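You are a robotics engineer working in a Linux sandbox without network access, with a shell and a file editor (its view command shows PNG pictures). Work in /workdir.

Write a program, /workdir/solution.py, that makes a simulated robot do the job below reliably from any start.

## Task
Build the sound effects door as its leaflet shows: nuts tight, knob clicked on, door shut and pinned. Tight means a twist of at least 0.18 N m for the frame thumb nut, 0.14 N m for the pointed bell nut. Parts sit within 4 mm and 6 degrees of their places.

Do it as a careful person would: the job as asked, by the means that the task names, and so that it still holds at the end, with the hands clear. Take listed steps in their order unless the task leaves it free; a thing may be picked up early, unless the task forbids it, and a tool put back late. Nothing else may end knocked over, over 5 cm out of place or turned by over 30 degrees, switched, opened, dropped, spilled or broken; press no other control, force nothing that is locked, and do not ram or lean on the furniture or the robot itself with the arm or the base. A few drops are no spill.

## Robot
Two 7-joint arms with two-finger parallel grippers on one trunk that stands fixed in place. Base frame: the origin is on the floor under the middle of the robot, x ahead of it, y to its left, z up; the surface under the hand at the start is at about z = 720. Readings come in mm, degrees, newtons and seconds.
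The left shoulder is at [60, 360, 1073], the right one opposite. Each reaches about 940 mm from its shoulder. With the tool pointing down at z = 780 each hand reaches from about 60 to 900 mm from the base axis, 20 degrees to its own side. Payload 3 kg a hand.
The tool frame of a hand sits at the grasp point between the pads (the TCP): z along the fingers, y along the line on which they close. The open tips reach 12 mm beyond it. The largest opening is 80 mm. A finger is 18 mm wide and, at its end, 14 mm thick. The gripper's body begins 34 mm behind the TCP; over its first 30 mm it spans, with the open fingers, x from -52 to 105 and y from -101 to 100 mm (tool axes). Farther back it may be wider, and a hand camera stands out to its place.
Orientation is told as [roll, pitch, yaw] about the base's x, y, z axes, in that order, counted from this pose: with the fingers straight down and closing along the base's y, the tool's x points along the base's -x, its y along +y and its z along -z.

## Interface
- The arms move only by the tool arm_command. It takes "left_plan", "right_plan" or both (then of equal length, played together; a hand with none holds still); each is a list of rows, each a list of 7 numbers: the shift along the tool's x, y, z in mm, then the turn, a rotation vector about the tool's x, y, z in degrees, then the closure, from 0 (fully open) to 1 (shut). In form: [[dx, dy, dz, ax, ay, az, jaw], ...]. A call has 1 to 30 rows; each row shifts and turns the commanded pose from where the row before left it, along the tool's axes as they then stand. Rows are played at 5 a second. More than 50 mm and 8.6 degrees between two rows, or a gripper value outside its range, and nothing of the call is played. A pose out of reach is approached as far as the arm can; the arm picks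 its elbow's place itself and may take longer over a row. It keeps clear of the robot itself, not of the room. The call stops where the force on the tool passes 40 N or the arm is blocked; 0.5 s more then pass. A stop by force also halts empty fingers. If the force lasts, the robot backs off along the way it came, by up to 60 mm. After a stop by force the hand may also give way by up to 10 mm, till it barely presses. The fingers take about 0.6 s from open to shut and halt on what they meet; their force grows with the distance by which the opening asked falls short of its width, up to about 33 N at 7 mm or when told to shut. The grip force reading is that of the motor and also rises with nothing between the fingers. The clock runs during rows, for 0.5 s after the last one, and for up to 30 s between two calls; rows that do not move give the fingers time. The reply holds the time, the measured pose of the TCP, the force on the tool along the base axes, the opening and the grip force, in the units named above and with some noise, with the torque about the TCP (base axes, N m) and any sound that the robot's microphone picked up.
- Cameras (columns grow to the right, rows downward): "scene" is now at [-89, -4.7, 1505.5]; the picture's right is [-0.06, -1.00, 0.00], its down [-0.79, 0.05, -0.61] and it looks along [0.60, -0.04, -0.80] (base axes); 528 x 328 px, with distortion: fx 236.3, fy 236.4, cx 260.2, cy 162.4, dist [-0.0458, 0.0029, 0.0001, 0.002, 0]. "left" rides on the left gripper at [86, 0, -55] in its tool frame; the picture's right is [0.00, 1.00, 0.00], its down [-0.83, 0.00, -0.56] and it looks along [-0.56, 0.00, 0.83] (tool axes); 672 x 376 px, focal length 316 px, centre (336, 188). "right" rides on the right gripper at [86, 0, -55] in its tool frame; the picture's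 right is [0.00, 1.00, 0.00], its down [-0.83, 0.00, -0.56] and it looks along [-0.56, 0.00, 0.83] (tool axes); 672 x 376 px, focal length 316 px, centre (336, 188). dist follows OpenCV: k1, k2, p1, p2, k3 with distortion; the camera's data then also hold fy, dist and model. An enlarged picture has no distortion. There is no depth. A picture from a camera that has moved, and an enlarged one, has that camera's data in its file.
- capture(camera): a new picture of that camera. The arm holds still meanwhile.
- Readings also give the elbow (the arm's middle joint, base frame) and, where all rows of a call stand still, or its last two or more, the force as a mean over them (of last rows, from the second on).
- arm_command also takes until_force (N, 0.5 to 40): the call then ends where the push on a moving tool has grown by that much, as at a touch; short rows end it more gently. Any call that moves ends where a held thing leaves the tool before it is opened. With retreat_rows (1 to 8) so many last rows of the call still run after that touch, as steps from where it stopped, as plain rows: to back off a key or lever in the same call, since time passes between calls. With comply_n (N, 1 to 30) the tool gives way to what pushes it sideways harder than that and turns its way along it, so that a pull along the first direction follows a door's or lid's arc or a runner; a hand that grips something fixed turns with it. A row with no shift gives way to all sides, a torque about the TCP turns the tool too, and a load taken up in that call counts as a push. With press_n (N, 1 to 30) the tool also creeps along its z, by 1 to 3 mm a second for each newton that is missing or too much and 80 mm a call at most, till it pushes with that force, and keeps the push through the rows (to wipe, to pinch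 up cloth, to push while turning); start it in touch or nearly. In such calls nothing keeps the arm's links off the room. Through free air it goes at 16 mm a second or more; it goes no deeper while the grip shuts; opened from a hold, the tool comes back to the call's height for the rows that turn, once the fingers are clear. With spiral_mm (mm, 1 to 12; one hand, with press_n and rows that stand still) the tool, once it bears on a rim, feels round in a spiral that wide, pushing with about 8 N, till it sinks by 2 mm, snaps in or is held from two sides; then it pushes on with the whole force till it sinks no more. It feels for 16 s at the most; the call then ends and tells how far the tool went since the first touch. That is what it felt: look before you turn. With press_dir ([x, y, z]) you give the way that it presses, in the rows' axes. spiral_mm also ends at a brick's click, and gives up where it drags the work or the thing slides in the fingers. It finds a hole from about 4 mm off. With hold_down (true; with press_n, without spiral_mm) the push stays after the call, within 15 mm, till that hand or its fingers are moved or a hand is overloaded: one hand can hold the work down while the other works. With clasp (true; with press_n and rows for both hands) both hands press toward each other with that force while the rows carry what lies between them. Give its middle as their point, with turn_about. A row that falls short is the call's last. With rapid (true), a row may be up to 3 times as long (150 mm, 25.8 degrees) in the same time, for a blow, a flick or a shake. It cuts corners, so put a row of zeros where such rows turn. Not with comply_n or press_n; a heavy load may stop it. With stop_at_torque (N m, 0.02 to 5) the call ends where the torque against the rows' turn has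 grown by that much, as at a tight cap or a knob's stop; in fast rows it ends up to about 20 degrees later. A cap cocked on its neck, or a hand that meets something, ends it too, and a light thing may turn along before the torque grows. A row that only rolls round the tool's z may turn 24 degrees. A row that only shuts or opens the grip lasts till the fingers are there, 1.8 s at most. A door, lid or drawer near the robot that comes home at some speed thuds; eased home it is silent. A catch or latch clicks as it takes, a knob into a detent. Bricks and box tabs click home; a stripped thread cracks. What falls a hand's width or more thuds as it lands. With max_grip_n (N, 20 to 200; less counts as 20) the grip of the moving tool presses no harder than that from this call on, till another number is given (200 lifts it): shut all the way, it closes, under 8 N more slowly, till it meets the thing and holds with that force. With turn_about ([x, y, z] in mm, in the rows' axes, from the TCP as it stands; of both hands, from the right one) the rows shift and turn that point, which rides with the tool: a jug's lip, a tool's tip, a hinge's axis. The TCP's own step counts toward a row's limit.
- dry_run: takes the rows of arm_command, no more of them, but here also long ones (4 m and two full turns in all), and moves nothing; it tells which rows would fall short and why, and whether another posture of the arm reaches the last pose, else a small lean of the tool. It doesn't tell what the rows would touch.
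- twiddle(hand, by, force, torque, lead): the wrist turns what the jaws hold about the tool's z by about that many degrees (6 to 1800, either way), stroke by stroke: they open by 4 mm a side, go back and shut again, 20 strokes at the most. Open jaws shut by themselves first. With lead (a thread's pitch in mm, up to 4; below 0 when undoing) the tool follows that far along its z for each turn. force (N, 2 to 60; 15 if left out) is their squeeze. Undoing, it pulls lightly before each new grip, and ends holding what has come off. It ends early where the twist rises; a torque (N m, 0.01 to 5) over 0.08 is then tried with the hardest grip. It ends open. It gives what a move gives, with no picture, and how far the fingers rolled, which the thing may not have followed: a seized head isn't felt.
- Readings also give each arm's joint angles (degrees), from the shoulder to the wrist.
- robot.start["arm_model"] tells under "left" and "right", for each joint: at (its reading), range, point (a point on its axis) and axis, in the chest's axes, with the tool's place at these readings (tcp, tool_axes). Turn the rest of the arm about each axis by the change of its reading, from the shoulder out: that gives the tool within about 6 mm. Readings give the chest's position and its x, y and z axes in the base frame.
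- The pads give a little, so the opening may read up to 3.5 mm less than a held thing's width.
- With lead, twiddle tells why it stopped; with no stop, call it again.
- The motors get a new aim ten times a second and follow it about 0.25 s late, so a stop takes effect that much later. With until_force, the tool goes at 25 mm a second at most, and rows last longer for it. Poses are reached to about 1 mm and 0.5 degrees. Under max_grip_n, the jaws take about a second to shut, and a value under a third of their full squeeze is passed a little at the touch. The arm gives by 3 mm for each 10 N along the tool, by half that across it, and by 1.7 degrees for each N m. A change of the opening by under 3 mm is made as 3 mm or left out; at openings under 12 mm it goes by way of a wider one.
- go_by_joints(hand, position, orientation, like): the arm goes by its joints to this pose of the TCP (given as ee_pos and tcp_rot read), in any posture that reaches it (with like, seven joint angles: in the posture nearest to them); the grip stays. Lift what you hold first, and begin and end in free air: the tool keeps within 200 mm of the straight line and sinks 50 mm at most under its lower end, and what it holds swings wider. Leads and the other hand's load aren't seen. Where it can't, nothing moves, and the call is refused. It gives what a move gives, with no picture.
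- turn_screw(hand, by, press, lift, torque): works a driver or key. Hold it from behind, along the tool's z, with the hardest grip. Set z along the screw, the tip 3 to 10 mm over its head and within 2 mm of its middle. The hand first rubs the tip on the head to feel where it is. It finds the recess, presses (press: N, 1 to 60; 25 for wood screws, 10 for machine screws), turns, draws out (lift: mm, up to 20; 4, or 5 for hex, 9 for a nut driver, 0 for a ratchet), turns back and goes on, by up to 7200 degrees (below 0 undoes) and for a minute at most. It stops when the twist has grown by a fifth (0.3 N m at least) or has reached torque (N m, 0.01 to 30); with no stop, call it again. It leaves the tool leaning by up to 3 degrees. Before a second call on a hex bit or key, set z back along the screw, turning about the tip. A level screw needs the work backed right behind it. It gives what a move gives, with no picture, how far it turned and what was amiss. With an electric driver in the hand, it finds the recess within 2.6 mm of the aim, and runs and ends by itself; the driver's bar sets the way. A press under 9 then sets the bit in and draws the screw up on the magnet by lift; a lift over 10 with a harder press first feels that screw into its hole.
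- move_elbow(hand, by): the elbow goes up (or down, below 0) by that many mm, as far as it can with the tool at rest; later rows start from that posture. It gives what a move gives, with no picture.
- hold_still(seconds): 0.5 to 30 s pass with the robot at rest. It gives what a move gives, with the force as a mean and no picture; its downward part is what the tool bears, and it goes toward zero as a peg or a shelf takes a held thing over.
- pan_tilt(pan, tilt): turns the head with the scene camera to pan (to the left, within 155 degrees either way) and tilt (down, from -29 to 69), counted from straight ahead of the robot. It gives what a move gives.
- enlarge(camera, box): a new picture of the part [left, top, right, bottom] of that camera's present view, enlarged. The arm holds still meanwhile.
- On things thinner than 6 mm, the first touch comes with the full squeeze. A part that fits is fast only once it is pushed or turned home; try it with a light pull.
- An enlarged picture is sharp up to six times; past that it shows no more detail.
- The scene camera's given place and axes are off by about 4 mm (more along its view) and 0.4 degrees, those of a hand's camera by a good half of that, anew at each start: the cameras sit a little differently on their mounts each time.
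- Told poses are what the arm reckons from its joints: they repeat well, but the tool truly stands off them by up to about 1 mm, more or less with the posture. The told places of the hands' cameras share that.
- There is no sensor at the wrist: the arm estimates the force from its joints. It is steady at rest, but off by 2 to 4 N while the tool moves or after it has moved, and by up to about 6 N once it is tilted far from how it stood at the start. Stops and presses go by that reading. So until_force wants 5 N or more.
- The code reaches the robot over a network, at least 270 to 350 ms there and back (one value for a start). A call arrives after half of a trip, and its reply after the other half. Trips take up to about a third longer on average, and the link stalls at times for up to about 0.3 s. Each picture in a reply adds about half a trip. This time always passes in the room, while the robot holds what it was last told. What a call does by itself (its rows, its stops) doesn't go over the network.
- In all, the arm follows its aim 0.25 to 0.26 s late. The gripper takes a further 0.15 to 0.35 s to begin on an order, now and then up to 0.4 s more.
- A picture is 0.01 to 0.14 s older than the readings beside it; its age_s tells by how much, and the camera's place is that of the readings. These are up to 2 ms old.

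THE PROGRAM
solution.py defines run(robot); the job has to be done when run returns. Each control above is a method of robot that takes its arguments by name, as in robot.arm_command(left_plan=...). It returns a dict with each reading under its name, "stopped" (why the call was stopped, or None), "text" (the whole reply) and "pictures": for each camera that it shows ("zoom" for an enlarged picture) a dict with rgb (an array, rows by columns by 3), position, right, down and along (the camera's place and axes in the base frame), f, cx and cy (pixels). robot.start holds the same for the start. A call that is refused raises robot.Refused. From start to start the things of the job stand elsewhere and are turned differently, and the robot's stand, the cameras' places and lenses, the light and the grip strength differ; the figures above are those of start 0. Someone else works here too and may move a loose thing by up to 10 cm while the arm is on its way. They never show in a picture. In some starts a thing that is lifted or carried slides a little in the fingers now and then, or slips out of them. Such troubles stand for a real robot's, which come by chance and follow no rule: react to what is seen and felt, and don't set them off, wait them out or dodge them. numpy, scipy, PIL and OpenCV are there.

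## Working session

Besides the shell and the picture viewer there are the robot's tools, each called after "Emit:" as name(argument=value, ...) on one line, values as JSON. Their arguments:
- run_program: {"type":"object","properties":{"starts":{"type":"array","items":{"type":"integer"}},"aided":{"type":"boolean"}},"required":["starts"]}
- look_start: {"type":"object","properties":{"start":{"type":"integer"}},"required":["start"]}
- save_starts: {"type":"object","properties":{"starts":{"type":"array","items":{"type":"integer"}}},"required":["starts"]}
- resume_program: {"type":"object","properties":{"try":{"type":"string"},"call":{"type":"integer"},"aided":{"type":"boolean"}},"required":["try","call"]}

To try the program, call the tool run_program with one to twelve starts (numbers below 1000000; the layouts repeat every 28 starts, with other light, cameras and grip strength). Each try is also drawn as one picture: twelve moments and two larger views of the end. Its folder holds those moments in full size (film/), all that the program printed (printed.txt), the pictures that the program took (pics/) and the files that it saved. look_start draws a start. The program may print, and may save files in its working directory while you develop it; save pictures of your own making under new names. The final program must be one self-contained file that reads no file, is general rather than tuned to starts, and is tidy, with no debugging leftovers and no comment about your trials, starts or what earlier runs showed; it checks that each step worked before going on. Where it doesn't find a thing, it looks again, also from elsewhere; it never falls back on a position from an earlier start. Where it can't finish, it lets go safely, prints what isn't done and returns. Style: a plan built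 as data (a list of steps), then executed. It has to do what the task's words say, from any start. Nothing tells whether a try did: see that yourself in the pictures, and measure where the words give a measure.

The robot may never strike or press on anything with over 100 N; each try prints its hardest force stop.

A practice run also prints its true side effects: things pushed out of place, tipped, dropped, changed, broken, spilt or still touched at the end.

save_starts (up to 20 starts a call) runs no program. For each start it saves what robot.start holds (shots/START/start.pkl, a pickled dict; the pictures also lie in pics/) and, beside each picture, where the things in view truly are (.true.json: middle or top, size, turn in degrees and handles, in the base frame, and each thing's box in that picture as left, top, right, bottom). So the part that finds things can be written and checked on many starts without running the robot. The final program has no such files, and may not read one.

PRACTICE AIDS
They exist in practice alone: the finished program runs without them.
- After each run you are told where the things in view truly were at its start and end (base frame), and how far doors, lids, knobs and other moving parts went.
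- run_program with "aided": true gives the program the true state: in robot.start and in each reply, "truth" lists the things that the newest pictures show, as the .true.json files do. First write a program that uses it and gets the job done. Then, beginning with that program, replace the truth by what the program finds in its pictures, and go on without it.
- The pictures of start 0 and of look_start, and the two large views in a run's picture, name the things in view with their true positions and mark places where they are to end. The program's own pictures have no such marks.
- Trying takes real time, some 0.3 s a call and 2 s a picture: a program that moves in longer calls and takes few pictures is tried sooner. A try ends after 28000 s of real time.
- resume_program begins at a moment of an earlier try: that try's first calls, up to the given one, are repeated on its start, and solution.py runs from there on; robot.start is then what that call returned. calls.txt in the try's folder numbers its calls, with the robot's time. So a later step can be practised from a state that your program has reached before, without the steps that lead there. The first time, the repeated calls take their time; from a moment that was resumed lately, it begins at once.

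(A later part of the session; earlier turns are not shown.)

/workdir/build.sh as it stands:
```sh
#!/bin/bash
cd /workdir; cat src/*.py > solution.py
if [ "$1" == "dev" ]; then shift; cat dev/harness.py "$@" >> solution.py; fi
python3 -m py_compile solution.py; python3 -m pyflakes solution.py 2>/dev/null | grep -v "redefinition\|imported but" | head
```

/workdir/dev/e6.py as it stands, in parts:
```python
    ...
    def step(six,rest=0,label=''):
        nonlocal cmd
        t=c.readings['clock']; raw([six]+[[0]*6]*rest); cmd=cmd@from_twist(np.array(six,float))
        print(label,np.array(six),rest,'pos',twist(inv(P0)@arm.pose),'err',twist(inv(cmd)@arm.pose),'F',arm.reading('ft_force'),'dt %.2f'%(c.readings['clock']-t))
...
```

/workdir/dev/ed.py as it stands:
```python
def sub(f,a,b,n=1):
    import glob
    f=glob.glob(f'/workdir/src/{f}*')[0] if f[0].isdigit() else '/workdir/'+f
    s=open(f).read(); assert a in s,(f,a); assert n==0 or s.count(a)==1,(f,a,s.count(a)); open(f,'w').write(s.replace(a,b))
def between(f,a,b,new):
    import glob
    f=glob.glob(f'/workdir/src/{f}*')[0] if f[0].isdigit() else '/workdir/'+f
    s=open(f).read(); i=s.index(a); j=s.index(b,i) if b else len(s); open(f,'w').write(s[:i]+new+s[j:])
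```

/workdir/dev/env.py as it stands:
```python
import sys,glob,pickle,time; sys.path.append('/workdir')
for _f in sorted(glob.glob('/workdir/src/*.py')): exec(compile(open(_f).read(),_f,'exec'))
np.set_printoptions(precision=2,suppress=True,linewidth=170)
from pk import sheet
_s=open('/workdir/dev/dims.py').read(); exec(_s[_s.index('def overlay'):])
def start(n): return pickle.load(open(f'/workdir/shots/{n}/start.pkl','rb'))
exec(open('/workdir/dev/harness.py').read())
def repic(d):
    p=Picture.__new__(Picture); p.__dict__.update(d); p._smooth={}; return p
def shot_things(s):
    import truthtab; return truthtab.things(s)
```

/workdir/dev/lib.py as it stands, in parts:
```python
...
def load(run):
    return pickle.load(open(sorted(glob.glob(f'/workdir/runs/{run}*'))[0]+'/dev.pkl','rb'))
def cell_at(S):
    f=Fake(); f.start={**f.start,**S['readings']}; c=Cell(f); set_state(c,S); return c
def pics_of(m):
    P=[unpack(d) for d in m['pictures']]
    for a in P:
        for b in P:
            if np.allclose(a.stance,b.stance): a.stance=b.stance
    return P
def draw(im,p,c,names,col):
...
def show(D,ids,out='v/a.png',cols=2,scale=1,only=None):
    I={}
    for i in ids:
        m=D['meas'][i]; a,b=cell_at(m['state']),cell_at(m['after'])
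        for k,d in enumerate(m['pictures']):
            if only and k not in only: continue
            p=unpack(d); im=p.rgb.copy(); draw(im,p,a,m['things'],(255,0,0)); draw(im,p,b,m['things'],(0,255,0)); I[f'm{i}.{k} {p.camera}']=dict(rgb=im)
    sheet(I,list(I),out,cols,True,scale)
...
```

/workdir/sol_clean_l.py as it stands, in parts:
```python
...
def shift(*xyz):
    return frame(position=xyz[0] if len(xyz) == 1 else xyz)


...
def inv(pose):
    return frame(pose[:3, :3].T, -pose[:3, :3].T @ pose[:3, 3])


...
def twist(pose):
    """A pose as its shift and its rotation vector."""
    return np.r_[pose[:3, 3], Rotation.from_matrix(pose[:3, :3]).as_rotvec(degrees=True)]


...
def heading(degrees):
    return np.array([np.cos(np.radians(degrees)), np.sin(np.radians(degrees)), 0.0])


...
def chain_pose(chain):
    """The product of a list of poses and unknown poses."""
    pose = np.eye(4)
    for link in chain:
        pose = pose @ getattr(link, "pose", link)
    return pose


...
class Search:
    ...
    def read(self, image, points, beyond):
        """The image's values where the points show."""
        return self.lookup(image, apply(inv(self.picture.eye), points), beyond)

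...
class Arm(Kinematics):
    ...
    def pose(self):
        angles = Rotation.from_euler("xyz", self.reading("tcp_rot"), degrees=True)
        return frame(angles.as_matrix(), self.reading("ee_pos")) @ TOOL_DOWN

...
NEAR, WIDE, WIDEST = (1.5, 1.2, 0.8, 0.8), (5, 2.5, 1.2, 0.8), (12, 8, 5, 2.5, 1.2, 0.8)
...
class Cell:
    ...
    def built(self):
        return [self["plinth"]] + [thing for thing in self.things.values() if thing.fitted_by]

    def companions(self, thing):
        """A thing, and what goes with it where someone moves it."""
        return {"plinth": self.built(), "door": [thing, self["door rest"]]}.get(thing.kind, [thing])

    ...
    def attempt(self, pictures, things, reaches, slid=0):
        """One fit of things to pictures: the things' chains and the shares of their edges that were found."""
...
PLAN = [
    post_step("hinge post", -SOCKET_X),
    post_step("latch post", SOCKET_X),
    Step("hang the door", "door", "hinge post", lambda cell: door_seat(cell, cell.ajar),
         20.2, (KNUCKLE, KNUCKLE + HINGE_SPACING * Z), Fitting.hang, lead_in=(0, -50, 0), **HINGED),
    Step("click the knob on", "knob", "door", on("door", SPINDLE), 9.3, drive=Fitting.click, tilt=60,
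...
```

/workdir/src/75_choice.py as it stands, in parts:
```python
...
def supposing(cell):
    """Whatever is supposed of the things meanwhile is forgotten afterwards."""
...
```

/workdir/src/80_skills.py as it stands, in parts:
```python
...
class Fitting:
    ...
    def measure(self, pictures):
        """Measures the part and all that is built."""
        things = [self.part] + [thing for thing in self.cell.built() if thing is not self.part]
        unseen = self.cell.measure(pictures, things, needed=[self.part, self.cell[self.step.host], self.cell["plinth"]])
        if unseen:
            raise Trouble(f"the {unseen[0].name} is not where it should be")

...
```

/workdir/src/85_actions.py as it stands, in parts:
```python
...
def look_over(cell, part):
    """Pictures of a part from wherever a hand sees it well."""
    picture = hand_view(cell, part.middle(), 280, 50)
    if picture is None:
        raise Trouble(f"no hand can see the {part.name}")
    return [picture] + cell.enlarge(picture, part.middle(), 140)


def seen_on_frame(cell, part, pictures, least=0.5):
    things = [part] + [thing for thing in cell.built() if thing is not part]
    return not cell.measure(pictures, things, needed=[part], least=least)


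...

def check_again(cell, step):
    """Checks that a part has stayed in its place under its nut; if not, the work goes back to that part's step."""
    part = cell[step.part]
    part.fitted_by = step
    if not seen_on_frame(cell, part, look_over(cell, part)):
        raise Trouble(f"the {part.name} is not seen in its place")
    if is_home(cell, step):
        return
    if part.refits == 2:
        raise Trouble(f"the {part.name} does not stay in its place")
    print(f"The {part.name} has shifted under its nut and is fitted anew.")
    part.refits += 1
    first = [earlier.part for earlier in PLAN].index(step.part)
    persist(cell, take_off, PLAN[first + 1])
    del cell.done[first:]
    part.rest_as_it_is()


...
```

```bash
cd /workdir && ls runs/073_start175/pics | tail -20; cat dev/pics.py; cat dev/harness.py; cat dev/lib.py
```

```text
591_left.json
591_left.png
592_zoom.json
592_zoom.png
593_zoom.json
593_zoom.png
595_right.json
595_right.png
596_zoom.json
596_zoom.png
597_zoom.json
597_zoom.png
602_right.json
602_right.png
603_zoom.json
603_zoom.png
605_right.json
605_right.png
606_zoom.json
606_zoom.png
import sys,cv2,glob,numpy as np
d=sys.argv[1]; cols=int(sys.argv[2]); I=[]
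for k in sys.argv[3:]:
    f=glob.glob(f'runs/{d}/pics/{int(k):03d}_*.png')[0]; im=cv2.imread(f)
    if 'scene' not in f: im=im[::-1,::-1].copy()
    im=cv2.resize(im,(560,313),interpolation=cv2.INTER_AREA); cv2.putText(im,f.split('/')[-1],(3,14),0,.5,(0,0,255),1); I.append(im)
while len(I)%cols: I.append(I[0]*0)
cv2.imwrite('v/a.png',np.vstack([np.hstack(I[i:i+cols]) for i in range(0,len(I),cols)]))


# ======== development harness
import resource, pickle, time, zlib, base64, os, traceback, builtins
np.set_printoptions(precision=2,suppress=True,linewidth=170)
RESUME=None
LOG=[]; HEAD=[]
def log(*a):
    LOG.append(' '.join(map(str,a)))
    if LIVE: open('log.txt','a').write(LOG[-1]+'\n')
LIVE=[]
def head(*a): log(*a); HEAD.append(' '.join(map(str,a)))
class Logged:
    def __init__(s,robot,n=0):
        s._r=robot; s.start=robot.start; s.Refused=robot.Refused; s.log=[]; s.n=n; s.truth={}; s.clock=0; s.note(robot.start)
    def note(s,r):
        s.clock=r.get('clock',s.clock)
        if r.get('truth'): s.last_truth=r['truth']
        for t in r.get('truth') or []:
            k=t['name']
            if k=='frame thumb nut':
                s.nuts=[q for q in getattr(s,'nuts',[]) if np.linalg.norm(np.subtract(q['centre'],t['centre']))>20]+[t]
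            s.truth[k]=t
    def __getattr__(s,n):
        if n in('nuts','last_truth'): raise AttributeError(n)
        def f(**kw):
            s.n+=1
            try: r=getattr(s._r,n)(**kw)
            except s._r.Refused as e:
                head(f'  [{s.n}] REFUSED {n}: {e}'); raise
            s.log.append((s.n,n,kw,{k:v for k,v in r.items() if k not in('pictures',)})); s.note(r)
            extra=[l for l in r.get('text','').split('\n') if not l.startswith(('left_','right_','clock','chest','head pan','stops so far','left joints allow','right joints allow'))]
            if n not in('capture','enlarge') and (extra or r.get('stopped') or 'until_force' in kw):
                h='left' if 'left_plan' in kw or kw.get('hand')=='left' else 'right'
                if extra or r.get('stopped') or np.linalg.norm(r[h+'_ft_force'])>5: log(f'  [{s.n}] {n} {h} F={r[h+"_ft_force"]} z={r[h+"_ee_pos"][2]} w={r[h+"_grip_width"]} stopped={(r.get("stopped") or "").replace("the force on the tool changed by as much as until_force asks","TOUCH")[:110]}',*[e for e in extra if str(r.get('stopped')) not in e])
            return r
        return f
TRUE={'door plinth':'plinth','hinge post':'hinge post','latch post':'latch post','small door':'door','lintel':'lintel','bell dome':'dome','locking pin':'pin','china door knob':'knob','frame thumb nut':'nut','pointed bell nut':'bell nut','slotted door rest':'door rest','door leaflet':'leaflet','pin block':'pin block'}
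def true_poses(things):
    out={}
    for t in things:
        n=TRUE.get(t['name'])
        if n is None: continue
        x,y,z=t['centre']; T=shift(x,y,720)@turn(Z,t['yaw'])
        if n=='nut': n='second nut' if 'first nut' in out else 'first nut'
        if n=='door': T=T@shift(-2.2,11,0)
        if n=='pin': T=T@turn(Z,90)
        out[n]=T@LAID_OUT['thumb nut' if n.endswith('t nut') or n.endswith('d nut') else n]
    return out
def hull_bare(cell):
    from scipy.spatial import Delaunay
    D=Delaunay(np.vstack([t.points()[::10,:2] for t in cell.known()]))
    cell.table=Table.__new__(Table); cell.table.clutter=np.zeros((0,3)); cell.table.margin=lambda p:np.where(D.find_simplex(p[...,:2])>=0,100,0)
def wtxt(w): return '>'.join(f'{s.arm.side[0]}{s.grip.tilt:.0f}'+(f'@{s.grip.tool[2,3]:.0f}' if s.grip.tool[2,3]>40 or s.grip.tool[2,3]<0 else '') for s in (w.stands if w.meetings else w.stands[:1]))+f' {w.cost:.1f}'
THING_KEYS=('shape','skin','symmetries','fitted_by','body')
def get_state(c):
    return dict(things={n:({k:v for k,v in t.__dict__.items() if k not in THING_KEYS},t.fitted_by and PLAN.index(t.fitted_by)) for n,t in c.things.items()},
                arms=[(a.jaw,a.lens,a.load and a.load.name,a.in_hand,a.grip and a.grip.tool) for a in c.arms],
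                readings={k:v for k,v in c.readings.items() if k not in('pictures','truth','text')},n=c.robot.n,
                table=c.table and (c.table.clutter,c.table.margins),
                extra={k:v for k,v in c.__dict__.items() if k not in('robot','readings','arms','things','table','done')},ndone=len(c.done))
def set_state(c,S):
    for n,(d,k) in S['things'].items(): c[n].__dict__.update(d); c[n].fitted_by=None if k is None else PLAN[k]
    for a,(j,l,n,h,g) in zip(c.arms,S['arms']):
        a.jaw,a.lens,a.load,a.in_hand=j,l,n and c[n],h
        if n: a.grip=min(grips_for(c[n].kind),key=lambda q:np.abs(q.tool-g).sum())
    if S['table']:
        t=c.table=Table.__new__(Table); t.clutter,t.margins=S['table']
        x,y=np.indices(t.CELLS)*t.CELL+t.CORNER[:,None,None]; t.grid=np.dstack([x,y,0*x+TABLE_Z])
    c.__dict__.update(S.get('extra',{})); c.done=PLAN[:S.get('ndone',0)]
def pack(p):
    d={k:v for k,v in p.__dict__.items() if k not in('_smooth','rgb') and not k.startswith('_')}; d['jpg']=cv2.imencode('.jpg',np.uint8(p.rgb),[1,97,cv2.IMWRITE_JPEG_SAMPLING_FACTOR,cv2.IMWRITE_JPEG_SAMPLING_FACTOR_444])[1]; return d
def unpack(d):
    p=Picture.__new__(Picture); p.__dict__.update(d); p.rgb=cv2.imdecode(d['jpg'],1); p._smooth={}; return p
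def fmt(d): return '['+' '.join('%.1f'%x for x in d)+']'
EXAMS=[]; MEAS=[]; STATES={}; FINDS=[]; CELL=[]
def wrap(owner,name):
    def deco(f):
        old=owner[name] if isinstance(owner,dict) else getattr(owner,name)
        new=lambda *a,**k:f(old,*a,**k)
        owner.__setitem__(name,new) if isinstance(owner,dict) else setattr(owner,name,new)
    return deco
def truth_of(c,name):
    k={v:k for k,v in TRUE.items()}.get(name)
    ts=[c.robot.truth[k]] if k in c.robot.truth else getattr(c.robot,'nuts',[])[-2:] if not k else []
    return ' '.join(f"{t['centre']} yaw {t['yaw']} tilt {t.get('tilt')}" for t in ts)
def instrument():
    g=globals(); last={}; packed={}
    @wrap(Cell,'attempt')
    def _(old,c,*a,**k):
        r=old(c,*a,**k); last['all'].append(r[1]); return r
    @wrap(Cell,'measure')
    def _(old,c,pictures,things,*a,**k):
        S=get_state(c); before=[t.pose for t in things]; hb=[c.holder(t) and c.holder(t).in_hand for t in things]; last['all']=[]
        r=old(c,pictures,things,*a,**k); sh=max(last['all'],key=sum)
        MEAS.append(dict(state=S,after=get_state(c),pictures=[pack(p) for p in pictures],things=[t.name for t in things],shares=sh))
        msg=[]
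        for t,b,h,s in zip(things,before,hb,sh):
            d=twist(c.holder(t).in_hand@inv(h)) if h is not None else twist(inv(b)@t.pose)
            if t is things[0] or s<.7 or np.abs(d).max()>1.5 and t.name in('plinth','door'):
                msg.append(f'{t.name}{"*" if h is not None else ""} {s:.2f}'+(' '+fmt(d) if np.abs(d).max()>.95 else ''))
        log(f'  [{c.robot.n}] m{len(MEAS)-1} {pictures[0].camera[0]}{len(pictures)}',' | '.join(msg),'UNSEEN' if r else '')
        return r
    @wrap(g,'sightings')
    def _(old,c,search,t,rests,middle,radius,lean=0):
        S=get_state(c); r=old(c,search,t,rests,middle,radius,lean); p=search.picture
        if not hasattr(p,'_packed'): p._packed=pack(p)
        FINDS.append(dict(state=S,pic=p._packed,lens=p.lens,thing=t.name,rests=rests,middle=middle,radius=radius,lean=lean,found=r[:4],truth=getattr(c.robot,'last_truth',None)))
        o=[s for s,P,_ in r if P is not None and r[0][1] is not None and (gap(P,r[0][1])[0]>10 or t.kind in('plinth','door','pin') and angle_between(P[:3,0]+P[:3,2],r[0][1][:3,0]+r[0][1][:3,2])>20)]
        if radius!=130 or r[0][1] is not None and np.linalg.norm(apply(r[0][1],t.centre)-t.middle())>8: log(f'  [{c.robot.n}] f{len(FINDS)-1} {p.camera} {t.name} {r[0][0]:.2f}/{max(o,default=0):.2f}',r[0][1] is not None and fmt(apply(r[0][1],t.skin).mean(axis=0)),truth_of(c,t.name))
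        return r
    @wrap(g,'fetch')
    def _(old,c,part,way): log(f'  fetch {part.name} {wtxt(way)}'); return old(c,part,way)
    @wrap(Arm,'travel')
    def _(old,a,goal,*x,**k):
        old(a,goal,*x,**k); cl=a.cell.room().clearance(a.link_solids(a.joints),60)[0]
        if cl<25: log('  links clear',cl.round(),'dev',(a.joints-goal).round())
    @wrap(Fitting,'enter')
    def _(old,f,*a):
        r=old(f,*a); log('  height %.1f'%f.height()); return r
    @wrap(g,'persist')
    def _(old,c,action,st):
        label=action.__name__.split('_')[0]+' '+st.part
        if RESUME and label in RESUME_DONE and action is not bring_within_reach: return
        if RESUME and action is bring_within_reach and 'fit '+st.part in RESUME_DONE: return
        mark(c,label); first=[RESUME and RESUME_STATE.pop('recover',0)]
        def act(c,st):
            if first.pop() if first else 0: raise Trouble('resumed')
            return action(c,st)
        old(c,act,st); DONE.append(label)
        if action is fit_part: log('  seat error',fmt(twist(inv(st.seat(c))@c[st.part].pose)),truth_of(c,st.part))
    @wrap(g,'recover')
    def _(old,c,*a,**k):
        mark(c,f'recover {c.robot.n}'); return old(c,*a,**k)
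    @wrap(g,'find_kit')
    def _(old,c):
        CELL.append(c)
        if RESUME: set_state(c,RESUME_STATE); c.done=[]; g['choose_ajar']=lambda c:0; return
        old(c); log('lenses',*[fmt(twist(inv(LENS)@a.lens)) for a in c.arms],fmt(twist(c.scene_lens)),'clutter',len(c.table.clutter))
    @wrap(g,'weigh')
    def _(old,c,t,pose,rest,pictures,searches):
        r=old(c,t,pose,rest,pictures,searches); last.setdefault('cases',[]).append(r); last['pics']=pictures; return r
    @wrap(g,'examine')
    def _(old,c,t,pose):
        last['cases']=[]; last['pics']=[]; S=get_state(c); t0=time.process_time(); r=old(c,t,pose); cs=best_first(last['cases'])
        EXAMS.append(dict(state=S,after=get_state(c),thing=t.name,pose=pose,pictures=[pack(p) for p in last['pics']],cases=cs,truth=getattr(c.robot,'last_truth',None)))
        desc=lambda q:f"{q[0]:.2f} {'free' if q[2] is None else 'rest'} {fmt(apply(q[1],t.centre))} up {q[1][2,:3].round(2)}"
        rival=[q for q in cs if abs(q[1][2,2]-cs[0][1][2,2])>.3 or t.kind not in ROUND+('lintel',) and gap(q[1],cs[0][1])[1]>15]
        log(f'  [{c.robot.n}] x{len(EXAMS)-1} EXAMINE {t.name}',*map(desc,cs[:1]),'| rival',*map(desc,rival[:1]),'| true',truth_of(c,t.name),'%.0fs'%(time.process_time()-t0)); return r
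    def _print(*a):
        import sys; e=sys.exc_info()[1]
        head(f'[{CELL[0].robot.n}]',*a)
        if e is not None and not isinstance(e,Trouble): head('BUG',traceback.format_exc()[-900:])
    g['print']=_print
DONE=[]; HOOKS=[]
def mark(c,label):
    STATES[label]={**get_state(c),'done':list(DONE)}
    if not label.startswith('bring'): log(f'== {label} call {c.robot.n} t={c.robot.clock:.0f} cpu={time.process_time():.0f} mem={resource.getrusage(0).ru_maxrss//1000}')
real_run=run
def run(robot):
    global RESUME_STATE,RESUME_DONE
    LIVE.append(1); instrument(); r=Logged(robot); [h(robot) for h in HOOKS]
    if RESUME:
        S=RESUME_STATE=pickle.loads(zlib.decompress(base64.b64decode(RESUME))); RESUME_DONE=S['done']; DONE.extend(S['done']); r.n=S['n']
        r.start={**S['readings'],**robot.start,'arm_model':S['readings']['arm_model'],'pictures':{'scene':S['scene']}}
    try: real_run(r)
    except Exception: head(traceback.format_exc(-3))
    finally:
        if CELL: mark(CELL[0],'end')
        sc=dict(r.start['pictures']['scene']); sc['rgb']=np.zeros_like(sc['rgb'])
        pickle.dump(dict(meas=MEAS,states=STATES,log=r.log,finds=FINDS,exams=EXAMS,scene=sc),open('dev.pkl','wb'))
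        open('log.txt','w').write('\n'.join(LOG)+'\n'); builtins.print('\n'.join(h[:150] for h in HEAD[-6:]))
exec(open('/workdir/dev/env.py').read())
class Fake:
    def __init__(s): s.start=start(0); s.n=0
def load(run):
    return pickle.load(open(sorted(glob.glob(f'/workdir/runs/{run}*'))[0]+'/dev.pkl','rb'))
def cell_at(S):
    f=Fake(); f.start={**f.start,**S['readings']}; c=Cell(f); set_state(c,S); return c
def pics_of(m):
    P=[unpack(d) for d in m['pictures']]
    for a in P:
        for b in P:
            if np.allclose(a.stance,b.stance): a.stance=b.stance
    return P
def draw(im,p,c,names,col):
    solids=[s for t in c.known() for s in t.solids()]+p.blockers
    for n in names:
        t=c[n]
        if t.pose is None: continue
        pts,_,w=t.shape.contour(apply(inv(t.pose),p.eye[:3,3])); pts=apply(t.pose,pts)
        pts=pts[~hidden(pts,p.eye[:3,3],solids)]
        for u,v in p.project(pts)[::2]:
            if 0<=u<im.shape[1]-1 and 0<=v<im.shape[0]-1: im[int(round(v)),int(round(u))]=col
def show(D,ids,out='v/a.png',cols=2,scale=1,only=None):
    I={}
    for i in ids:
        m=D['meas'][i]; a,b=cell_at(m['state']),cell_at(m['after'])
        for k,d in enumerate(m['pictures']):
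            if only and k not in only: continue
            p=unpack(d); im=p.rgb.copy(); draw(im,p,a,m['things'],(255,0,0)); draw(im,p,b,m['things'],(0,255,0)); I[f'm{i}.{k} {p.camera}']=dict(rgb=im)
    sheet(I,list(I),out,cols,True,scale)
def plot(c,extra=(),out='v/a.png',marks=()):
    sets=[(c.room().points[:-1],(0,0,0))]+[(skin(every(a.solids(j)),14),col) for a,j,col in extra]+list(marks)
    im=np.full((520,1200,3),255,np.uint8); k=.42
    if c.table and hasattr(c.table,'margins'): sets.append((c.table.grid[np.abs(c.table.margins-60)<3],(0,200,200)))
    for P,col in sets:
        for u,v in((330-k*P[:,1],510-k*P[:,0]),(700+k*P[:,0],510-k*(P[:,2]-600))):
            ok=(u>0)&(u<1199)&(v>0)&(v<519); im[v[ok].astype(int),u[ok].astype(int)]=col
    cv2.imwrite(out,im)
B,G,Rd=(255,0,0),(0,160,0),(0,0,255)
def refind(D,i):
    f=D['finds'][i]; c=cell_at(f['state']); p=unpack(f['pic']); p.lens=f['lens']; p.eye=p.stance@p.lens; S=Search(p,c.table)
    return c,S,f,sightings(c,S,c[f['thing']],f['rests'],f['middle'],f['radius'],f.get('lean',0))
```

```bash
cd /workdir && cat src/77*; grep -n -i "dome\|bell" src/30* src/55*
```

```text
# ---------------------------------------------------------------- finding the kit

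LARGE = ("plinth", "door", "hinge post", "latch post", "lintel")
SMALL = ("first nut", "second nut", "bell nut", "pin", "dome", "knob")
FAINT, LIKELY, CONFIRMED, SURE = 0.3, 0.5, 0.62, 0.8
LEAN = 8
SCENE_ERROR, MOUNT_ERROR = (4, 4, 5, 0.4, 0.4, 0.4), (3, 3, 5, 0.3, 0.3, 0.3)


def sightings(cell, search, thing, rests, middle, radius, lean=0):
    others = [other for other in cell.known() if other not in cell.companions(thing) and not cell.holder(other)]
    return search.find(thing, rests, middle, radius, others, cell.table, lean)


def relocate(cell, thing, pose, rest):
    cell.move(thing, pose)
    thing.rest = rest
    if rest is None:
        thing.rest_as_it_is()
    elif thing.kind == "door" and np.allclose(rest, LAID_OUT["door"]):
        cell["door rest"].pose = thing.spot()


def hand_view(cell, point, distance, elevation, unlike=()):
    """A picture of a point by an empty hand, or None; unlike some others, if it can be, in its side and its camera."""
    sides = itertools.product(range(0, 360, 30), (elevation, elevation - 15, elevation - 30))
    eyes = [aim(point, side, lowered, distance) for side, lowered in sides]
    solids = [solid for thing in cell.known() for solid in thing.solids()]
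    sights = [(point + 35 * unit(eye[:3, 3] - point))[None] for eye in eyes]
    costs = [1 + eye[2, 2] + 3 * hidden(sight, eye[:3, 3], solids)[0] + CHANCE.uniform(0, 0.2)
             + sum(3 * (eye[:3, 2] @ picture.eye[:3, 2]) ** 4 for picture in unlike)
             for eye, sight in zip(eyes, sights)]
    cases = []
    for arm in (arm for arm in cell.arms if not arm.load):
        posture, cost = viewpoint(cell, arm, eyes, costs, arm.other.berth(arm.other.waiting()))
        if posture is not None:
            cases.append((-cost - 0.4 * any(picture.camera == arm.side for picture in unlike), arm, posture))
    if not cases:
        return None
    _, arm, posture = best_first(cases)[0]
    arm.other.park()
    arm.set_opening(80)
    arm.travel(posture)
    return arm.capture()


def views(cell, near):
    """Pictures in which to search, each with a circle: first round a place, then farther and from elsewhere."""
    overview = cell.overview()
    yield overview, near, 220
    yield hand_view(cell, near, 400, 85), near, 300
    yield overview, near, 800
    for aside in (40, -40):
        yield cell.overview(aside), 700 * heading(cell.pan + aside), 500
    places = ground(near, 620, 280)
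    for place in sorted(places[cell.table.margin(places) > 0], key=lambda place: np.linalg.norm(place - near)):
        yield hand_view(cell, place, 420, 70), place, 300


def confirm(cell, thing, pose):
    """The score, pose and rest from a close look or two at a thing that seems to be about there, as it is laid out."""
    middle, rest, pictures, found = apply(pose, thing.centre), LAID_OUT[thing.kind], [], [NOT_FOUND]
    while len(pictures) < 2 and found[0][0] < SURE:
        with supposing(cell):
            relocate(cell, thing, pose, rest)
            pictures.append(hand_view(cell, middle, 190 + thing.size / 2, 65, pictures))
        if pictures[-1] is None:
            break
        search = Search(pictures[-1], cell.table)
        found = best_first(found + sightings(cell, search, thing, [rest], middle, 25 + thing.size / 5))
    return found[0]


def fallen_rests(thing):
    """The ways in which a part may lie on the table or on the plinth, or stand in its holder."""
    raised = [shift(0, 0, PLINTH_HEIGHT) @ rest for rest in RESTS[thing.kind]]
    return RESTS[thing.kind] + raised + ([LAID_OUT["door"]] if thing.kind == "door" else [])


def weigh(cell, thing, pose, rest, pictures, searches):
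    """The score, pose and rest that a guess comes to in several pictures; with no rest it is free in all ways."""
    others = [other for other in cell.known() if not (rest is LAID_OUT["door"] and other.kind == "door rest")]
    solids = [solid for other in others for solid in other.solids()]
    with supposing(cell):
        thing.pose, thing.rest = pose if rest is not None else climb(thing, pose, searches, solids), rest
        chains, (share,) = cell.attempt(pictures, [thing], WIDE if rest is not None else (2.5, 1.2, 0.8))
    pose = chain_pose(chains[thing])
    paint = np.mean([search.paint_scores(thing, pose[None], solids) for search in searches])
    sunken = apply(pose, thing.skin)[:, 2].min() < TABLE_Z - 3
    if sunken or overlaps(thing, pose, [other for other in others if other.firm], 3):
        return 0.0, pose, rest
    return share * min(1.0, 0.25 + paint) * (1 if rest is not None else 0.92), pose, rest


def examine(cell, thing, pose):
    """The score, pose and rest from two close looks at a thing that seems to be about there, however it lies."""
    pictures, searches, guesses = [], [], []
    for _ in range(2):
        with supposing(cell):
            thing.pose, middle = pose, apply(pose, thing.centre)
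            picture = hand_view(cell, middle, 190 + thing.size / 2, 65, [search.picture for search in searches])
        if picture is None:
            break
        searches.append(Search(picture, cell.table))
        found = sightings(cell, searches[-1], thing, fallen_rests(thing), middle, 45 + thing.size / 5, LEAN)
        guesses += [case for case in distinct(found, thing) if case[0] > FAINT][:8]
        if not guesses:
            return NOT_FOUND
        pose = best_first(guesses)[0][1]
        pictures += [picture] + (cell.enlarge(picture, apply(pose, thing.centre), 80) if thing.kind in ROUND else [])
    cases = [weigh(cell, thing, pose, rest, pictures, searches) for _, pose, rest in guesses]
    if all(score < SURE for score, _, _ in cases):
        cases += [weigh(cell, thing, pose, None, pictures, searches) for _, pose, _ in guesses]
    return max(cases, key=lambda case: case[0] * np.sqrt(detail(thing, case[1], pictures)), default=NOT_FOUND)


def detail(thing, pose, pictures):
    """How many edges a thing would show. More are better proof: an overturned nut shows all of an upright one's."""
    count = 0
    for eye in (picture.eye[:3, 3] for picture in pictures):
        points, _, weights = thing.shape.contour(apply(inv(pose), eye))
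        count += weights[~hidden(apply(pose, points), eye, thing.shape.placed(pose))].sum()
    return count


def distinct(sighted, thing):
    """The sightings that are not much like a better one."""
    kept = []
    for case in sighted[:-1]:
        points = apply(case[1], [thing.centre, thing.centre + 30 * Z])
        if not any(rest is case[2] and np.abs(apply(pose, [thing.centre, thing.centre + 30 * Z]) - points).max() < 6
                   for _, pose, rest in kept):
            kept.append(case)
    return kept


def locate(cell, thing, near, fallen):
    """Finds a thing that is not where it was thought to be, beginning near a place.

    The longer nothing better is found, the weaker a sighting will do.
    """
    rests, lean, least, check = (fallen_rests(thing), LEAN, FAINT, examine) if fallen else (
        [LAID_OUT[thing.kind]], 0, LIKELY, confirm)
    tried, best = [np.full(3, np.inf)], NOT_FOUND
    for count, (picture, middle, radius) in enumerate(views(cell, near * (1, 1, 0) + TABLE_Z * Z)):
        found = sightings(cell, Search(picture, cell.table), thing, rests, middle, radius, lean) if picture else []
        enough, most = max(0.76 - 0.03 * count, LIKELY + 0.05), len(tried) + 2
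        for pose in (pose for score, pose, _ in found if score > least):
            place = apply(pose, thing.centre)
            if best[0] < enough and len(tried) < most and np.linalg.norm(tried - place, axis=1).min() > 30:
                tried.append(place)
                best = best_first([best, check(cell, thing, pose)])[0]
        if best[0] >= enough:
            relocate(cell, thing, *best[1:])
            return cell.table.clear_round(thing.points())
    raise Trouble(f"the {thing.name} is not found")


def follow_moves(cell, search):
    """Follows the loose things that the head now sees in another place than before."""
    for thing in cell.loose():
        if thing.name in LARGE[1:] + SMALL + ("pin block",):
            found = sightings(cell, search, thing, [thing.rest], thing.middle(), 130)
            unmoved = [score for score, pose, _ in found[:-1]
                       if np.linalg.norm(apply(pose, thing.centre) - thing.middle()) < 8]
            if found[0][0] > max(unmoved + [CONFIRMED]) + 0.12:
                relocate(cell, thing, *found[0][1:])


def look_again(cell):
    """Lets the head find the frame and the loose things that have moved, and returns its search."""
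    overview, plinth = cell.overview(), cell["plinth"]
    if cell.measure([overview], cell.built(), needed=[plinth]):
        locate(cell, plinth, plinth.middle(), fallen=False)
        overview = cell.overview()
    search = Search(overview, cell.table)
    follow_moves(cell, search)
    return search


def mount_from_fingers(pictures):
    """The share of the open fingers' edges that the best fit finds, and how the camera sits according to it."""
    guesses, cases = itertools.product(range(-6, 7, 2), range(-6, 7, 2), range(-12, 13, 3)), []
    for guess in sorted(guesses, key=lambda guess: np.linalg.norm(np.divide(guess, MOUNT_ERROR[:3]))):
        mount = Unknown(np.eye(4), MOUNT_ERROR, shift(guess))
        views = [(picture, [LENS, mount], [], []) for picture in pictures]
        cases.append((fit(views, [(open_fingers(), [np.eye(4)])], reaches=(2.5, 1.2, 0.7))[0], mount))
        if cases[-1][0] > 0.96:
            break
    return best_first(cases)[0]


def calibrate(cell, arm):
    """Finds how a hand's camera sits on its mount, from the hand's fingers and two views of the plinth."""
    plinth, pictures = cell["plinth"], []
    arm.other.park()
    arm.set_opening(80)
    for _ in range(2):
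        eyes = [aim(plinth.pose[:3, 3], side, 60, 260) for side in range(0, 360, 30)]
        costs = [sum(8 * max(eye[:2, 2] @ earlier.eye[:2, 2], 0) for earlier in pictures) + CHANCE.uniform(0, 0.5)
                 for eye in eyes]
        posture, _ = viewpoint(cell, arm, eyes, costs, arm.other.berth())
        if posture is None:
            raise Trouble(f"the {arm.side} hand cannot see the plinth")
        arm.travel(posture)
        pictures.append(arm.capture())
    fingers = [closer for side in (46, -46) for closer in cell.enlarge(pictures[-1], apply(arm.pose, (0, side, 3)), 30)]
    finger_share, mount = mount_from_fingers(fingers)
    item = plinth.shape, cell.chain(plinth, {}, arm.side)
    shots = [(picture, [picture.stance, Unknown(np.eye(4), np.divide(STANCE_ERROR, 2)), LENS]) for picture in pictures]
    plinth_share, = fit([(picture, eye + [mount.pose], picture.blockers, []) for picture, eye in shots], [item],
                        reaches=(8, 4, 2))
    if finger_share < SURE or plinth_share < CONFIRMED:
        raise Trouble(f"the {arm.side} camera's view does not agree with its place")
    of_plinth = [(picture, eye + [mount], picture.blockers, [item]) for picture, eye in shots]
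    of_fingers = [(picture, [LENS, mount], [], [(open_fingers(), [np.eye(4)])]) for picture in fingers]
    fit(of_plinth + of_fingers, [], reaches=(2, 1.2, 0.7))
    arm.lens, plinth.pose = LENS @ mount.pose, chain_pose(item[1])


def trim_scene_camera(cell, picture, plinth_spread):
    """Finds how the scene camera sits on its mount, and measures the things on the table anew."""
    things, error = cell.loose(), Unknown(np.eye(4), SCENE_ERROR, picture.lens)
    spreads = [plinth_spread if thing is cell["plinth"] else 12 for thing in things]
    chains = [[Unknown(thing.spot(), (spread, spread, 0.3, 0.1, 0.1, spread / 4)), thing.rest]
              for thing, spread in zip(things, spreads)]
    items = [(thing.shape, chain) for thing, chain in zip(things, chains)]
    fit([(picture, [picture.stance, error], picture.blockers, [])], items, reaches=(8, 4, 2, 1.2))
    for thing, chain in zip(things, chains):
        thing.pose = chain_pose(chain)
    cell.scene_lens = picture.lens = error.pose
    picture.eye = picture.stance @ picture.lens


def survey(cell):
    """Finds everything that the head sees, and returns the parts that a hand should look at."""
    search = Search(cell.overview())
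    cell.table, doubtful = Table(search), []
    for thing in cell.known():
        thing.lose()
    for name in LARGE + ("leaflet", "pin block") + SMALL:
        thing, plinth = cell[name], cell["plinth"].pose
        middle = search.middle if plinth is None else plinth[:3, 3]
        score, thing.pose, _ = sightings(cell, search, thing, [thing.rest], middle, 480)[0]
        if name in SMALL or name in LARGE and score < SURE:
            doubtful.append(thing)
        if score < LIKELY - 0.05:
            thing.pose = None
        elif name in LARGE:
            trim_scene_camera(cell, search.picture, 12)
        if name == "lintel" and cell["door"].pose is not None:
            cell["door rest"].pose = cell["door"].spot()
    return doubtful


def make_sure_of(cell, thing):
    """Looks closely at a thing that the head has seen, and searches for it if it is not there."""
    score, thing.pose, _ = NOT_FOUND if thing.pose is None else confirm(cell, thing, thing.pose)
    if score < CONFIRMED:
        thing.pose = None
        locate(cell, thing, 600 * heading(cell.pan), fallen=False)
    relocate(cell, thing, thing.pose, thing.rest)


def align_scene_camera(cell):
    """Makes the head see the plinth where the hands have measured it."""
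    picture, plinth = cell.overview(), cell["plinth"]
    score, seen, _ = sightings(cell, Search(picture, cell.table), plinth, [plinth.rest], plinth.middle(), 40)[0]
    if score < LIKELY:
        raise Trouble("the head does not see the plinth where the hands did")
    amend = shift((plinth.middle() - apply(seen, plinth.centre)) * (1, 1, 0))
    for thing in cell.loose():
        if thing is not plinth:
            thing.pose = amend @ thing.pose
    picture.lens = inv(picture.stance) @ amend @ picture.eye
    trim_scene_camera(cell, picture, 0.5)


def find_kit(cell):
    """Finds all parts, and how the three cameras sit."""
    doubtful, plinth = survey(cell), cell["plinth"]
    make_sure_of(cell, plinth)
    for arm in sorted(cell.arms, key=lambda arm: np.linalg.norm(arm.pose[:3, 3] - plinth.pose[:3, 3])):
        calibrate(cell, arm)
    align_scene_camera(cell)
    for thing in doubtful:
        if thing is not plinth:
            make_sure_of(cell, thing)
    cell.table.note_clutter(look_again(cell), [solid for thing in cell.known() for solid in thing.solids()])
src/30_parts.py:14:DOOR_HEIGHT, LINTEL_HEIGHT, PILLAR_TOP, BELL_STUD_TOP = 157.0, 17.8, 39.3, 53.0
src/30_parts.py:16:DOME_SEAT, DOME_HEIGHT = 23.0, 18.4
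src/30_parts.py:63:    return shape.lathe([(3, PILLAR_TOP), (3, BELL_STUD_TOP - 1.5), (2, BELL_STUD_TOP)]).ring(2, BELL_STUD_TOP)
src/30_parts.py:66:def dome_shape():
src/30_parts.py:88:    "bell nut": Shape().lathe([(10.75, 0), (10.75, 14.2), (6.7, 20.4), (0.9, 23.5)]),
src/30_parts.py:89:    "dome": dome_shape(),
src/30_parts.py:98:ROUND = ("thumb nut", "bell nut", "dome", "knob", "pin")
src/30_parts.py:119:    "bell nut": (Z, X, (0.84, 0, -0.55)),
src/30_parts.py:120:    "dome": (Z, -Z),
src/55_grips.py:68:    "bell nut": nut_holds(21.5, 3.0),
src/55_grips.py:69:    "dome": upright_holds(50, 2.0),
src/55_grips.py:84:    "bell nut": [((0, 0, 8), Y, 21.5), ((0, 0, 11.75), Z, 23.5)],
src/55_grips.py:85:    "dome": [((0, 0, 4), Y, 50)],
```

```bash
cd /workdir && cat > dev/t73.py <<'E'
exec(open('/workdir/dev/lib.py').read())
D=load('073')
show(D,[1],cols=2)
for i,m in enumerate(D['meas']): print(i,m['things'],m['shares'].round(2))
E
python3 dev/t73.py; sed -n 55,100p src/30*
```

```text
0 ['plinth', 'hinge post', 'latch post', 'door', 'lintel', 'bell nut', 'dome', 'knob', 'pin', 'first nut', 'second nut'] [0.95 0.86 0.89 0.86 0.77 0.   0.   0.84 0.96 0.   0.79]
1 ['dome', 'plinth', 'hinge post', 'latch post', 'door', 'lintel', 'bell nut', 'knob', 'pin', 'first nut', 'second nut'] [0.52 0.98 0.85 0.84 0.87 0.9  0.97 0.76 0.98 0.93 0.99]
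    return shape.lathe([(11, -2.8), (11, 0)], SPINDLE).lathe([(2.75, 0), (2.75, 8.3), (1.75, 9.3)], SPINDLE)


def lintel_shape():
    shape = Shape().box((-98, -14, 0), (98, 14, LINTEL_HEIGHT))
    for x in (-SOCKET_X, SOCKET_X):
        shape.ring(3.8, LINTEL_HEIGHT, at=shift(x, 0, 0))
    shape.lathe([(6.8, LINTEL_HEIGHT), (6.8, PILLAR_TOP - 1), (5.8, PILLAR_TOP)])
    return shape.lathe([(3, PILLAR_TOP), (3, BELL_STUD_TOP - 1.5), (2, BELL_STUD_TOP)]).ring(2, BELL_STUD_TOP)


def dome_shape():
    shape = Shape().lathe([(25, 0), (25, 9.2), (21.1, 14.8), (11.9, 18.4)]).ring(25, 9.2, (1, 0), (0.8, 0.6))
    return shape.ring(11.9, 18.4).ring(3.1, 18.4, crease=2.0)


def rest_shape():
    shape = Shape().box((-40, -30, 0), (40, 30, 7.2), 0.7)
    return shape.box((-40, -16.6, 7), (40, -6.85, 23.6), 0.7).box((-40, 6.85, 7), (40, 16.6, 23.6), 0.7)


def leaflet_shape():
    shape = Shape().box((-210, 0, 0), (210, 2, 300), at=LEAFLET_PAGE).box((65, -0.1, 12), (190, 0, 81), at=LEAFLET_PAGE)
    return shape.box((-200, 0, 0), (200, 2, 262), at=shift(0, 94, 0) @ turn(X, 10), edges=False)


SHAPES = {
    "plinth": plinth_shape(),
    "hinge post": hinge_post_shape(),
    "latch post": latch_post_shape(),
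    "door": door_shape(),
    "lintel": lintel_shape(),
    "thumb nut": Shape().lathe([(7.7, 0), (7.7, 4.2)]).lathe([(12.9, 4.2), (12.9, 15)]).ring(3.05, 15),
    "bell nut": Shape().lathe([(10.75, 0), (10.75, 14.2), (6.7, 20.4), (0.9, 23.5)]),
    "dome": dome_shape(),
    "knob": Shape().lathe([(7.9, 0), (7.9, 12)]).lathe([(10, 12), (13.45, 13.7), (13.45, 22.5), (12.9, 23.8),
                                                        (8.2, 26.5)]),
    "pin": Shape().lathe([(1.4, 0), (2.95, 4), (2.95, PIN_SHANK)]).lathe([(6.87, PIN_SHANK), (6.87, 40.7),
                                                                          (5.6, PIN_LENGTH)]),
    "door rest": rest_shape(),
    "pin block": Shape().box((-18, -18, 0), (18, 18, 30), 1.0).outline((-3.3, -3.3, 30), (3.3, 3.3, 30)),
    "leaflet": leaflet_shape(),
}
ROUND = ("thumb nut", "bell nut", "dome", "knob", "pin")
```

View /workdir/v/a.png

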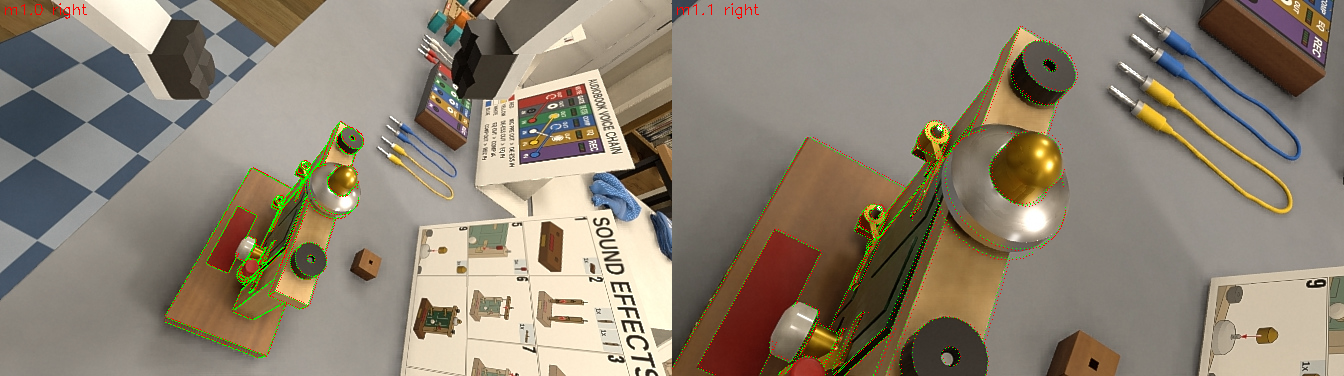

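```bash
cd /workdir && cat > dev/t73.py <<'E'
exec(open('/workdir/dev/lib.py').read())
D=load('073'); m=D['meas'][1]; P=pics_of(m)
def go(reaches,off=(0,0,0)):
    c=cell_at(m['state']); T=[c[n] for n in m['things']]; st=PLAN[-1]
    c['dome'].pose=shift(off)@c['dome'].pose
    ch,sh=c.attempt(P,T,reaches)
    for t in T: t.pose=chain_pose(ch[t])
    e=inv(st.seat(c))@c['dome'].pose
    print(reaches,off,sh[0].round(2),(c['dome'].pose[:3,3]-st.seat(c)[:3,3]).round(1),twist(e)[3:].round(1), c['dome'].fitted_by.title, c['dome'].pose[:3,3].round(1),c['bell nut'].pose[:3,3].round(1))
    return c
for r in(NEAR,WIDE,WIDEST): go(r)
for off in ((5,3,0),(3,0,0),(0,3,0),(4,4,0)):
    for r in(NEAR,WIDE): c=go(r,off)
c=go(NEAR,(5,3,0))
p=P[1]; im=p.rgb.copy(); im=cv2.resize(im,None,fx=1,fy=1); draw(im,p,c,['dome','bell nut'],(0,255,0)); 
a=np.hstack([p.rgb[100:290,240:430],im[100:290,240:430]]); cv2.imwrite('v/a.png',cv2.resize(a[...,::-1],None,fx=3,fy=3,interpolation=cv2.INTER_CUBIC))
E
python3 dev/t73.py
```

```text
(1.5, 1.2, 0.8, 0.8) (0, 0, 0) 0.53 [ 1.8  1.1 -0.3] [0.5 0.8 0. ] have the dome centred under its nut [623.6  97.7 948. ] [621.6  96.7 966.6]
(5, 2.5, 1.2, 0.8) (0, 0, 0) 0.52 [1.7 2.  0.4] [-0.2  2.1  0. ] have the dome centred under its nut [623.5  98.6 948.8] [621.6  96.6 966.7]
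(12, 8, 5, 2.5, 1.2, 0.8) (0, 0, 0) 0.53 [-2.7  2.3 -0.3] [-0.3  0.1  0. ] have the dome centred under its nut [619.   99.  948.1] [621.6  96.6 966.7]
(1.5, 1.2, 0.8, 0.8) (5, 3, 0) 0.94 [ 4.4  2.9 -0.1] [0.4 0.4 0. ] have the dome centred under its nut [626.2  99.5 948.2] [621.6  96.7 966.7]
(5, 2.5, 1.2, 0.8) (5, 3, 0) 0.93 [ 4.4  2.9 -0.1] [0.4 0.4 0. ] have the dome centred under its nut [626.2  99.5 948.3] [621.6  96.7 966.7]
(1.5, 1.2, 0.8, 0.8) (3, 0, 0) 0.96 [4.3 2.9 0. ] [ 0.4  0.4 -0. ] have the dome centred under its nut [626.1  99.5 948.4] [621.6  96.7 966.7]
(5, 2.5, 1.2, 0.8) (3, 0, 0) 0.94 [ 4.3  2.9 -0. ] [0.4 0.4 0. ] have the dome centred under its nut [626.1  99.5 948.4] [621.6  96.6 966.7]
(1.5, 1.2, 0.8, 0.8) (0, 3, 0) 0.54 [-0.9  3.  -0.3] [-0.2 -0.5 -0. ] have the dome centred under its nut [620.9  99.7 948. ] [621.6  96.7 966.6]
(5, 2.5, 1.2, 0.8) (0, 3, 0) 0.58 [-1.3  3.2 -0.2] [ 0.1 -0.5  0. ] have the dome centred under its nut [620.4  99.8 948.2] [621.6  96.6 966.7]
(1.5, 1.2, 0.8, 0.8) (4, 4, 0) 0.94 [ 4.4  2.9 -0.1] [0.4 0.4 0. ] have the dome centred under its nut [626.2  99.5 948.3] [621.6  96.7 966.7]
(5, 2.5, 1.2, 0.8) (4, 4, 0) 0.93 [ 4.4  2.9 -0.1] [0.4 0.4 0. ] have the dome centred under its nut [626.2  99.5 948.3] [621.6  96.7 966.7]
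(1.5, 1.2, 0.8, 0.8) (5, 3, 0) 0.94 [ 4.4  2.9 -0.1] [0.4 0.4 0. ] have the dome centred under its nut [626.2  99.5 948.2] [621.6  96.7 966.7]
```

View /workdir/v/a.png

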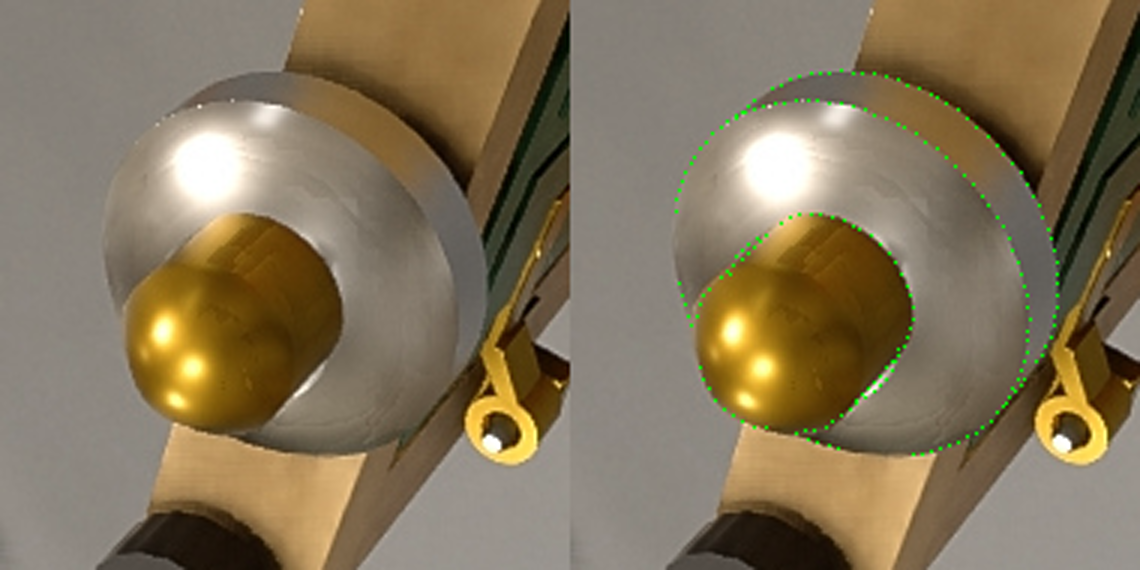

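```bash
cd /workdir && cat > /tmp/e.py <<'E'
exec(open('/workdir/dev/ed.py').read())
sub('85','''def check_again(cell, step):
    """Checks that a part has stayed in its place under its nut; if not, the work goes back to that part's step."""
    part = cell[step.part]
    part.fitted_by = step
    if not seen_on_frame(cell, part, look_over(cell, part)):
''','''def likeliest(cell, part, pictures, poses):
    """Of several poses of a fitted part, the one from which its edges are found best."""
    shares = []
    for pose in poses:
        with supposing(cell):
            part.pose = pose
            shares.append(cell.attempt(pictures, with_frame(cell, part), NEAR)[1][0])
    return poses[int(np.argmax(shares))]


def check_again(cell, step):
    """Checks that a part has stayed in its place under its nut; if not, the work goes back to that part's step."""
    part, seat = cell[step.part], step.seat(cell)
    part.pose, part.fitted_by = seat, step
    pictures, shifted = look_over(cell, part), [seat @ shift(4 * heading(way)) for way in range(0, 360, 45)]
    part.pose = likeliest(cell, part, pictures, [seat] + shifted)
    if not seen_on_frame(cell, part, pictures):
''')
sub('85','''def seen_on_frame(cell, part, pictures, least=0.5):
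    things = [part] + [thing for thing in cell.built() if thing is not part]
    return not cell.measure(pictures, things, needed=[part], least=least)
''','''def seen_on_frame(cell, part, pictures, least=0.5):
    return not cell.measure(pictures, cell.frame_with(part), needed=[part], least=least)
''')
sub('85','with_frame(cell, part)','cell.frame_with(part)')
sub('80','''        things = [self.part] + [thing for thing in self.cell.built() if thing is not self.part]
        unseen = self.cell.measure(pictures, things, needed=[self.part, self.cell[self.step.host], self.cell["plinth"]])
''','''        needed = [self.part, self.cell[self.step.host], self.cell["plinth"]]
        unseen = self.cell.measure(pictures, self.cell.frame_with(self.part), needed)
''')
sub('70','''    def companions(self, thing):''','''    def frame_with(self, part):
        return [part] + [thing for thing in self.built() if thing is not part]

    def companions(self, thing):''')
E
python3 /tmp/e.py && grep -n "def supposing" -A16 src/*.py && grep -n "def heading" -A3 src/*.py && ./build.sh dev dev/fromany.py dev/built.py; grep -h "dome" runs/0[3-6]*/log.txt | grep -A0 " m[0-9]* " | grep -v "dome\*" | awk '{for(i=1;i<=NF;i++) if($i=="dome") print $(i+1)}' | sort -n | uniq -c | tr '\n' ';'
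```

```text
src/75_choice.py:157:def supposing(cell):
src/75_choice.py-158-    """Whatever is supposed of the things meanwhile is forgotten afterwards."""
src/75_choice.py-159-    kept = [(thing, thing.pose, thing.rest, thing.fitted_by) for thing in cell.things.values()]
src/75_choice.py-160-    try:
src/75_choice.py-161-        yield
src/75_choice.py-162-    finally:
src/75_choice.py-163-        for thing, *state in kept:
src/75_choice.py-164-            thing.pose, thing.rest, thing.fitted_by = state
src/75_choice.py-165-
src/75_choice.py-166-
src/75_choice.py-167-@contextlib.contextmanager
src/75_choice.py-168-def foreseeing(cell, step):
src/75_choice.py-169-    """The table as it will be when this step's turn has come."""
src/75_choice.py-170-    with supposing(cell):
src/75_choice.py-171-        for earlier in PLAN[len(cell.done):PLAN.index(step)]:
src/75_choice.py-172-            cell.move(cell[earlier.part], earlier.seat(cell))
src/75_choice.py-173-            cell[earlier.part].fitted_by = earlier
src/10_geometry.py:74:def heading(degrees):
src/10_geometry.py-75-    return np.array([np.cos(np.radians(degrees)), np.sin(np.radians(degrees)), 0.0])
src/10_geometry.py-76-
src/10_geometry.py-77-
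      1 0.00;      1 0.72;      4 0.74;      1 0.76;      1 0.78;      1 0.79;      2 0.80;      2 0.81;      4 0.82;      4 0.84;      4 0.85;      3 0.86;      3 0.87;      9 0.88;     12 0.89;     17 0.90;     18 0.91;     17 0.92;     24 0.93;     17 0.94;     25 0.95;     18 0.96;     18 0.97;      6 0.98;      1 0.99;      1 1.00;
```

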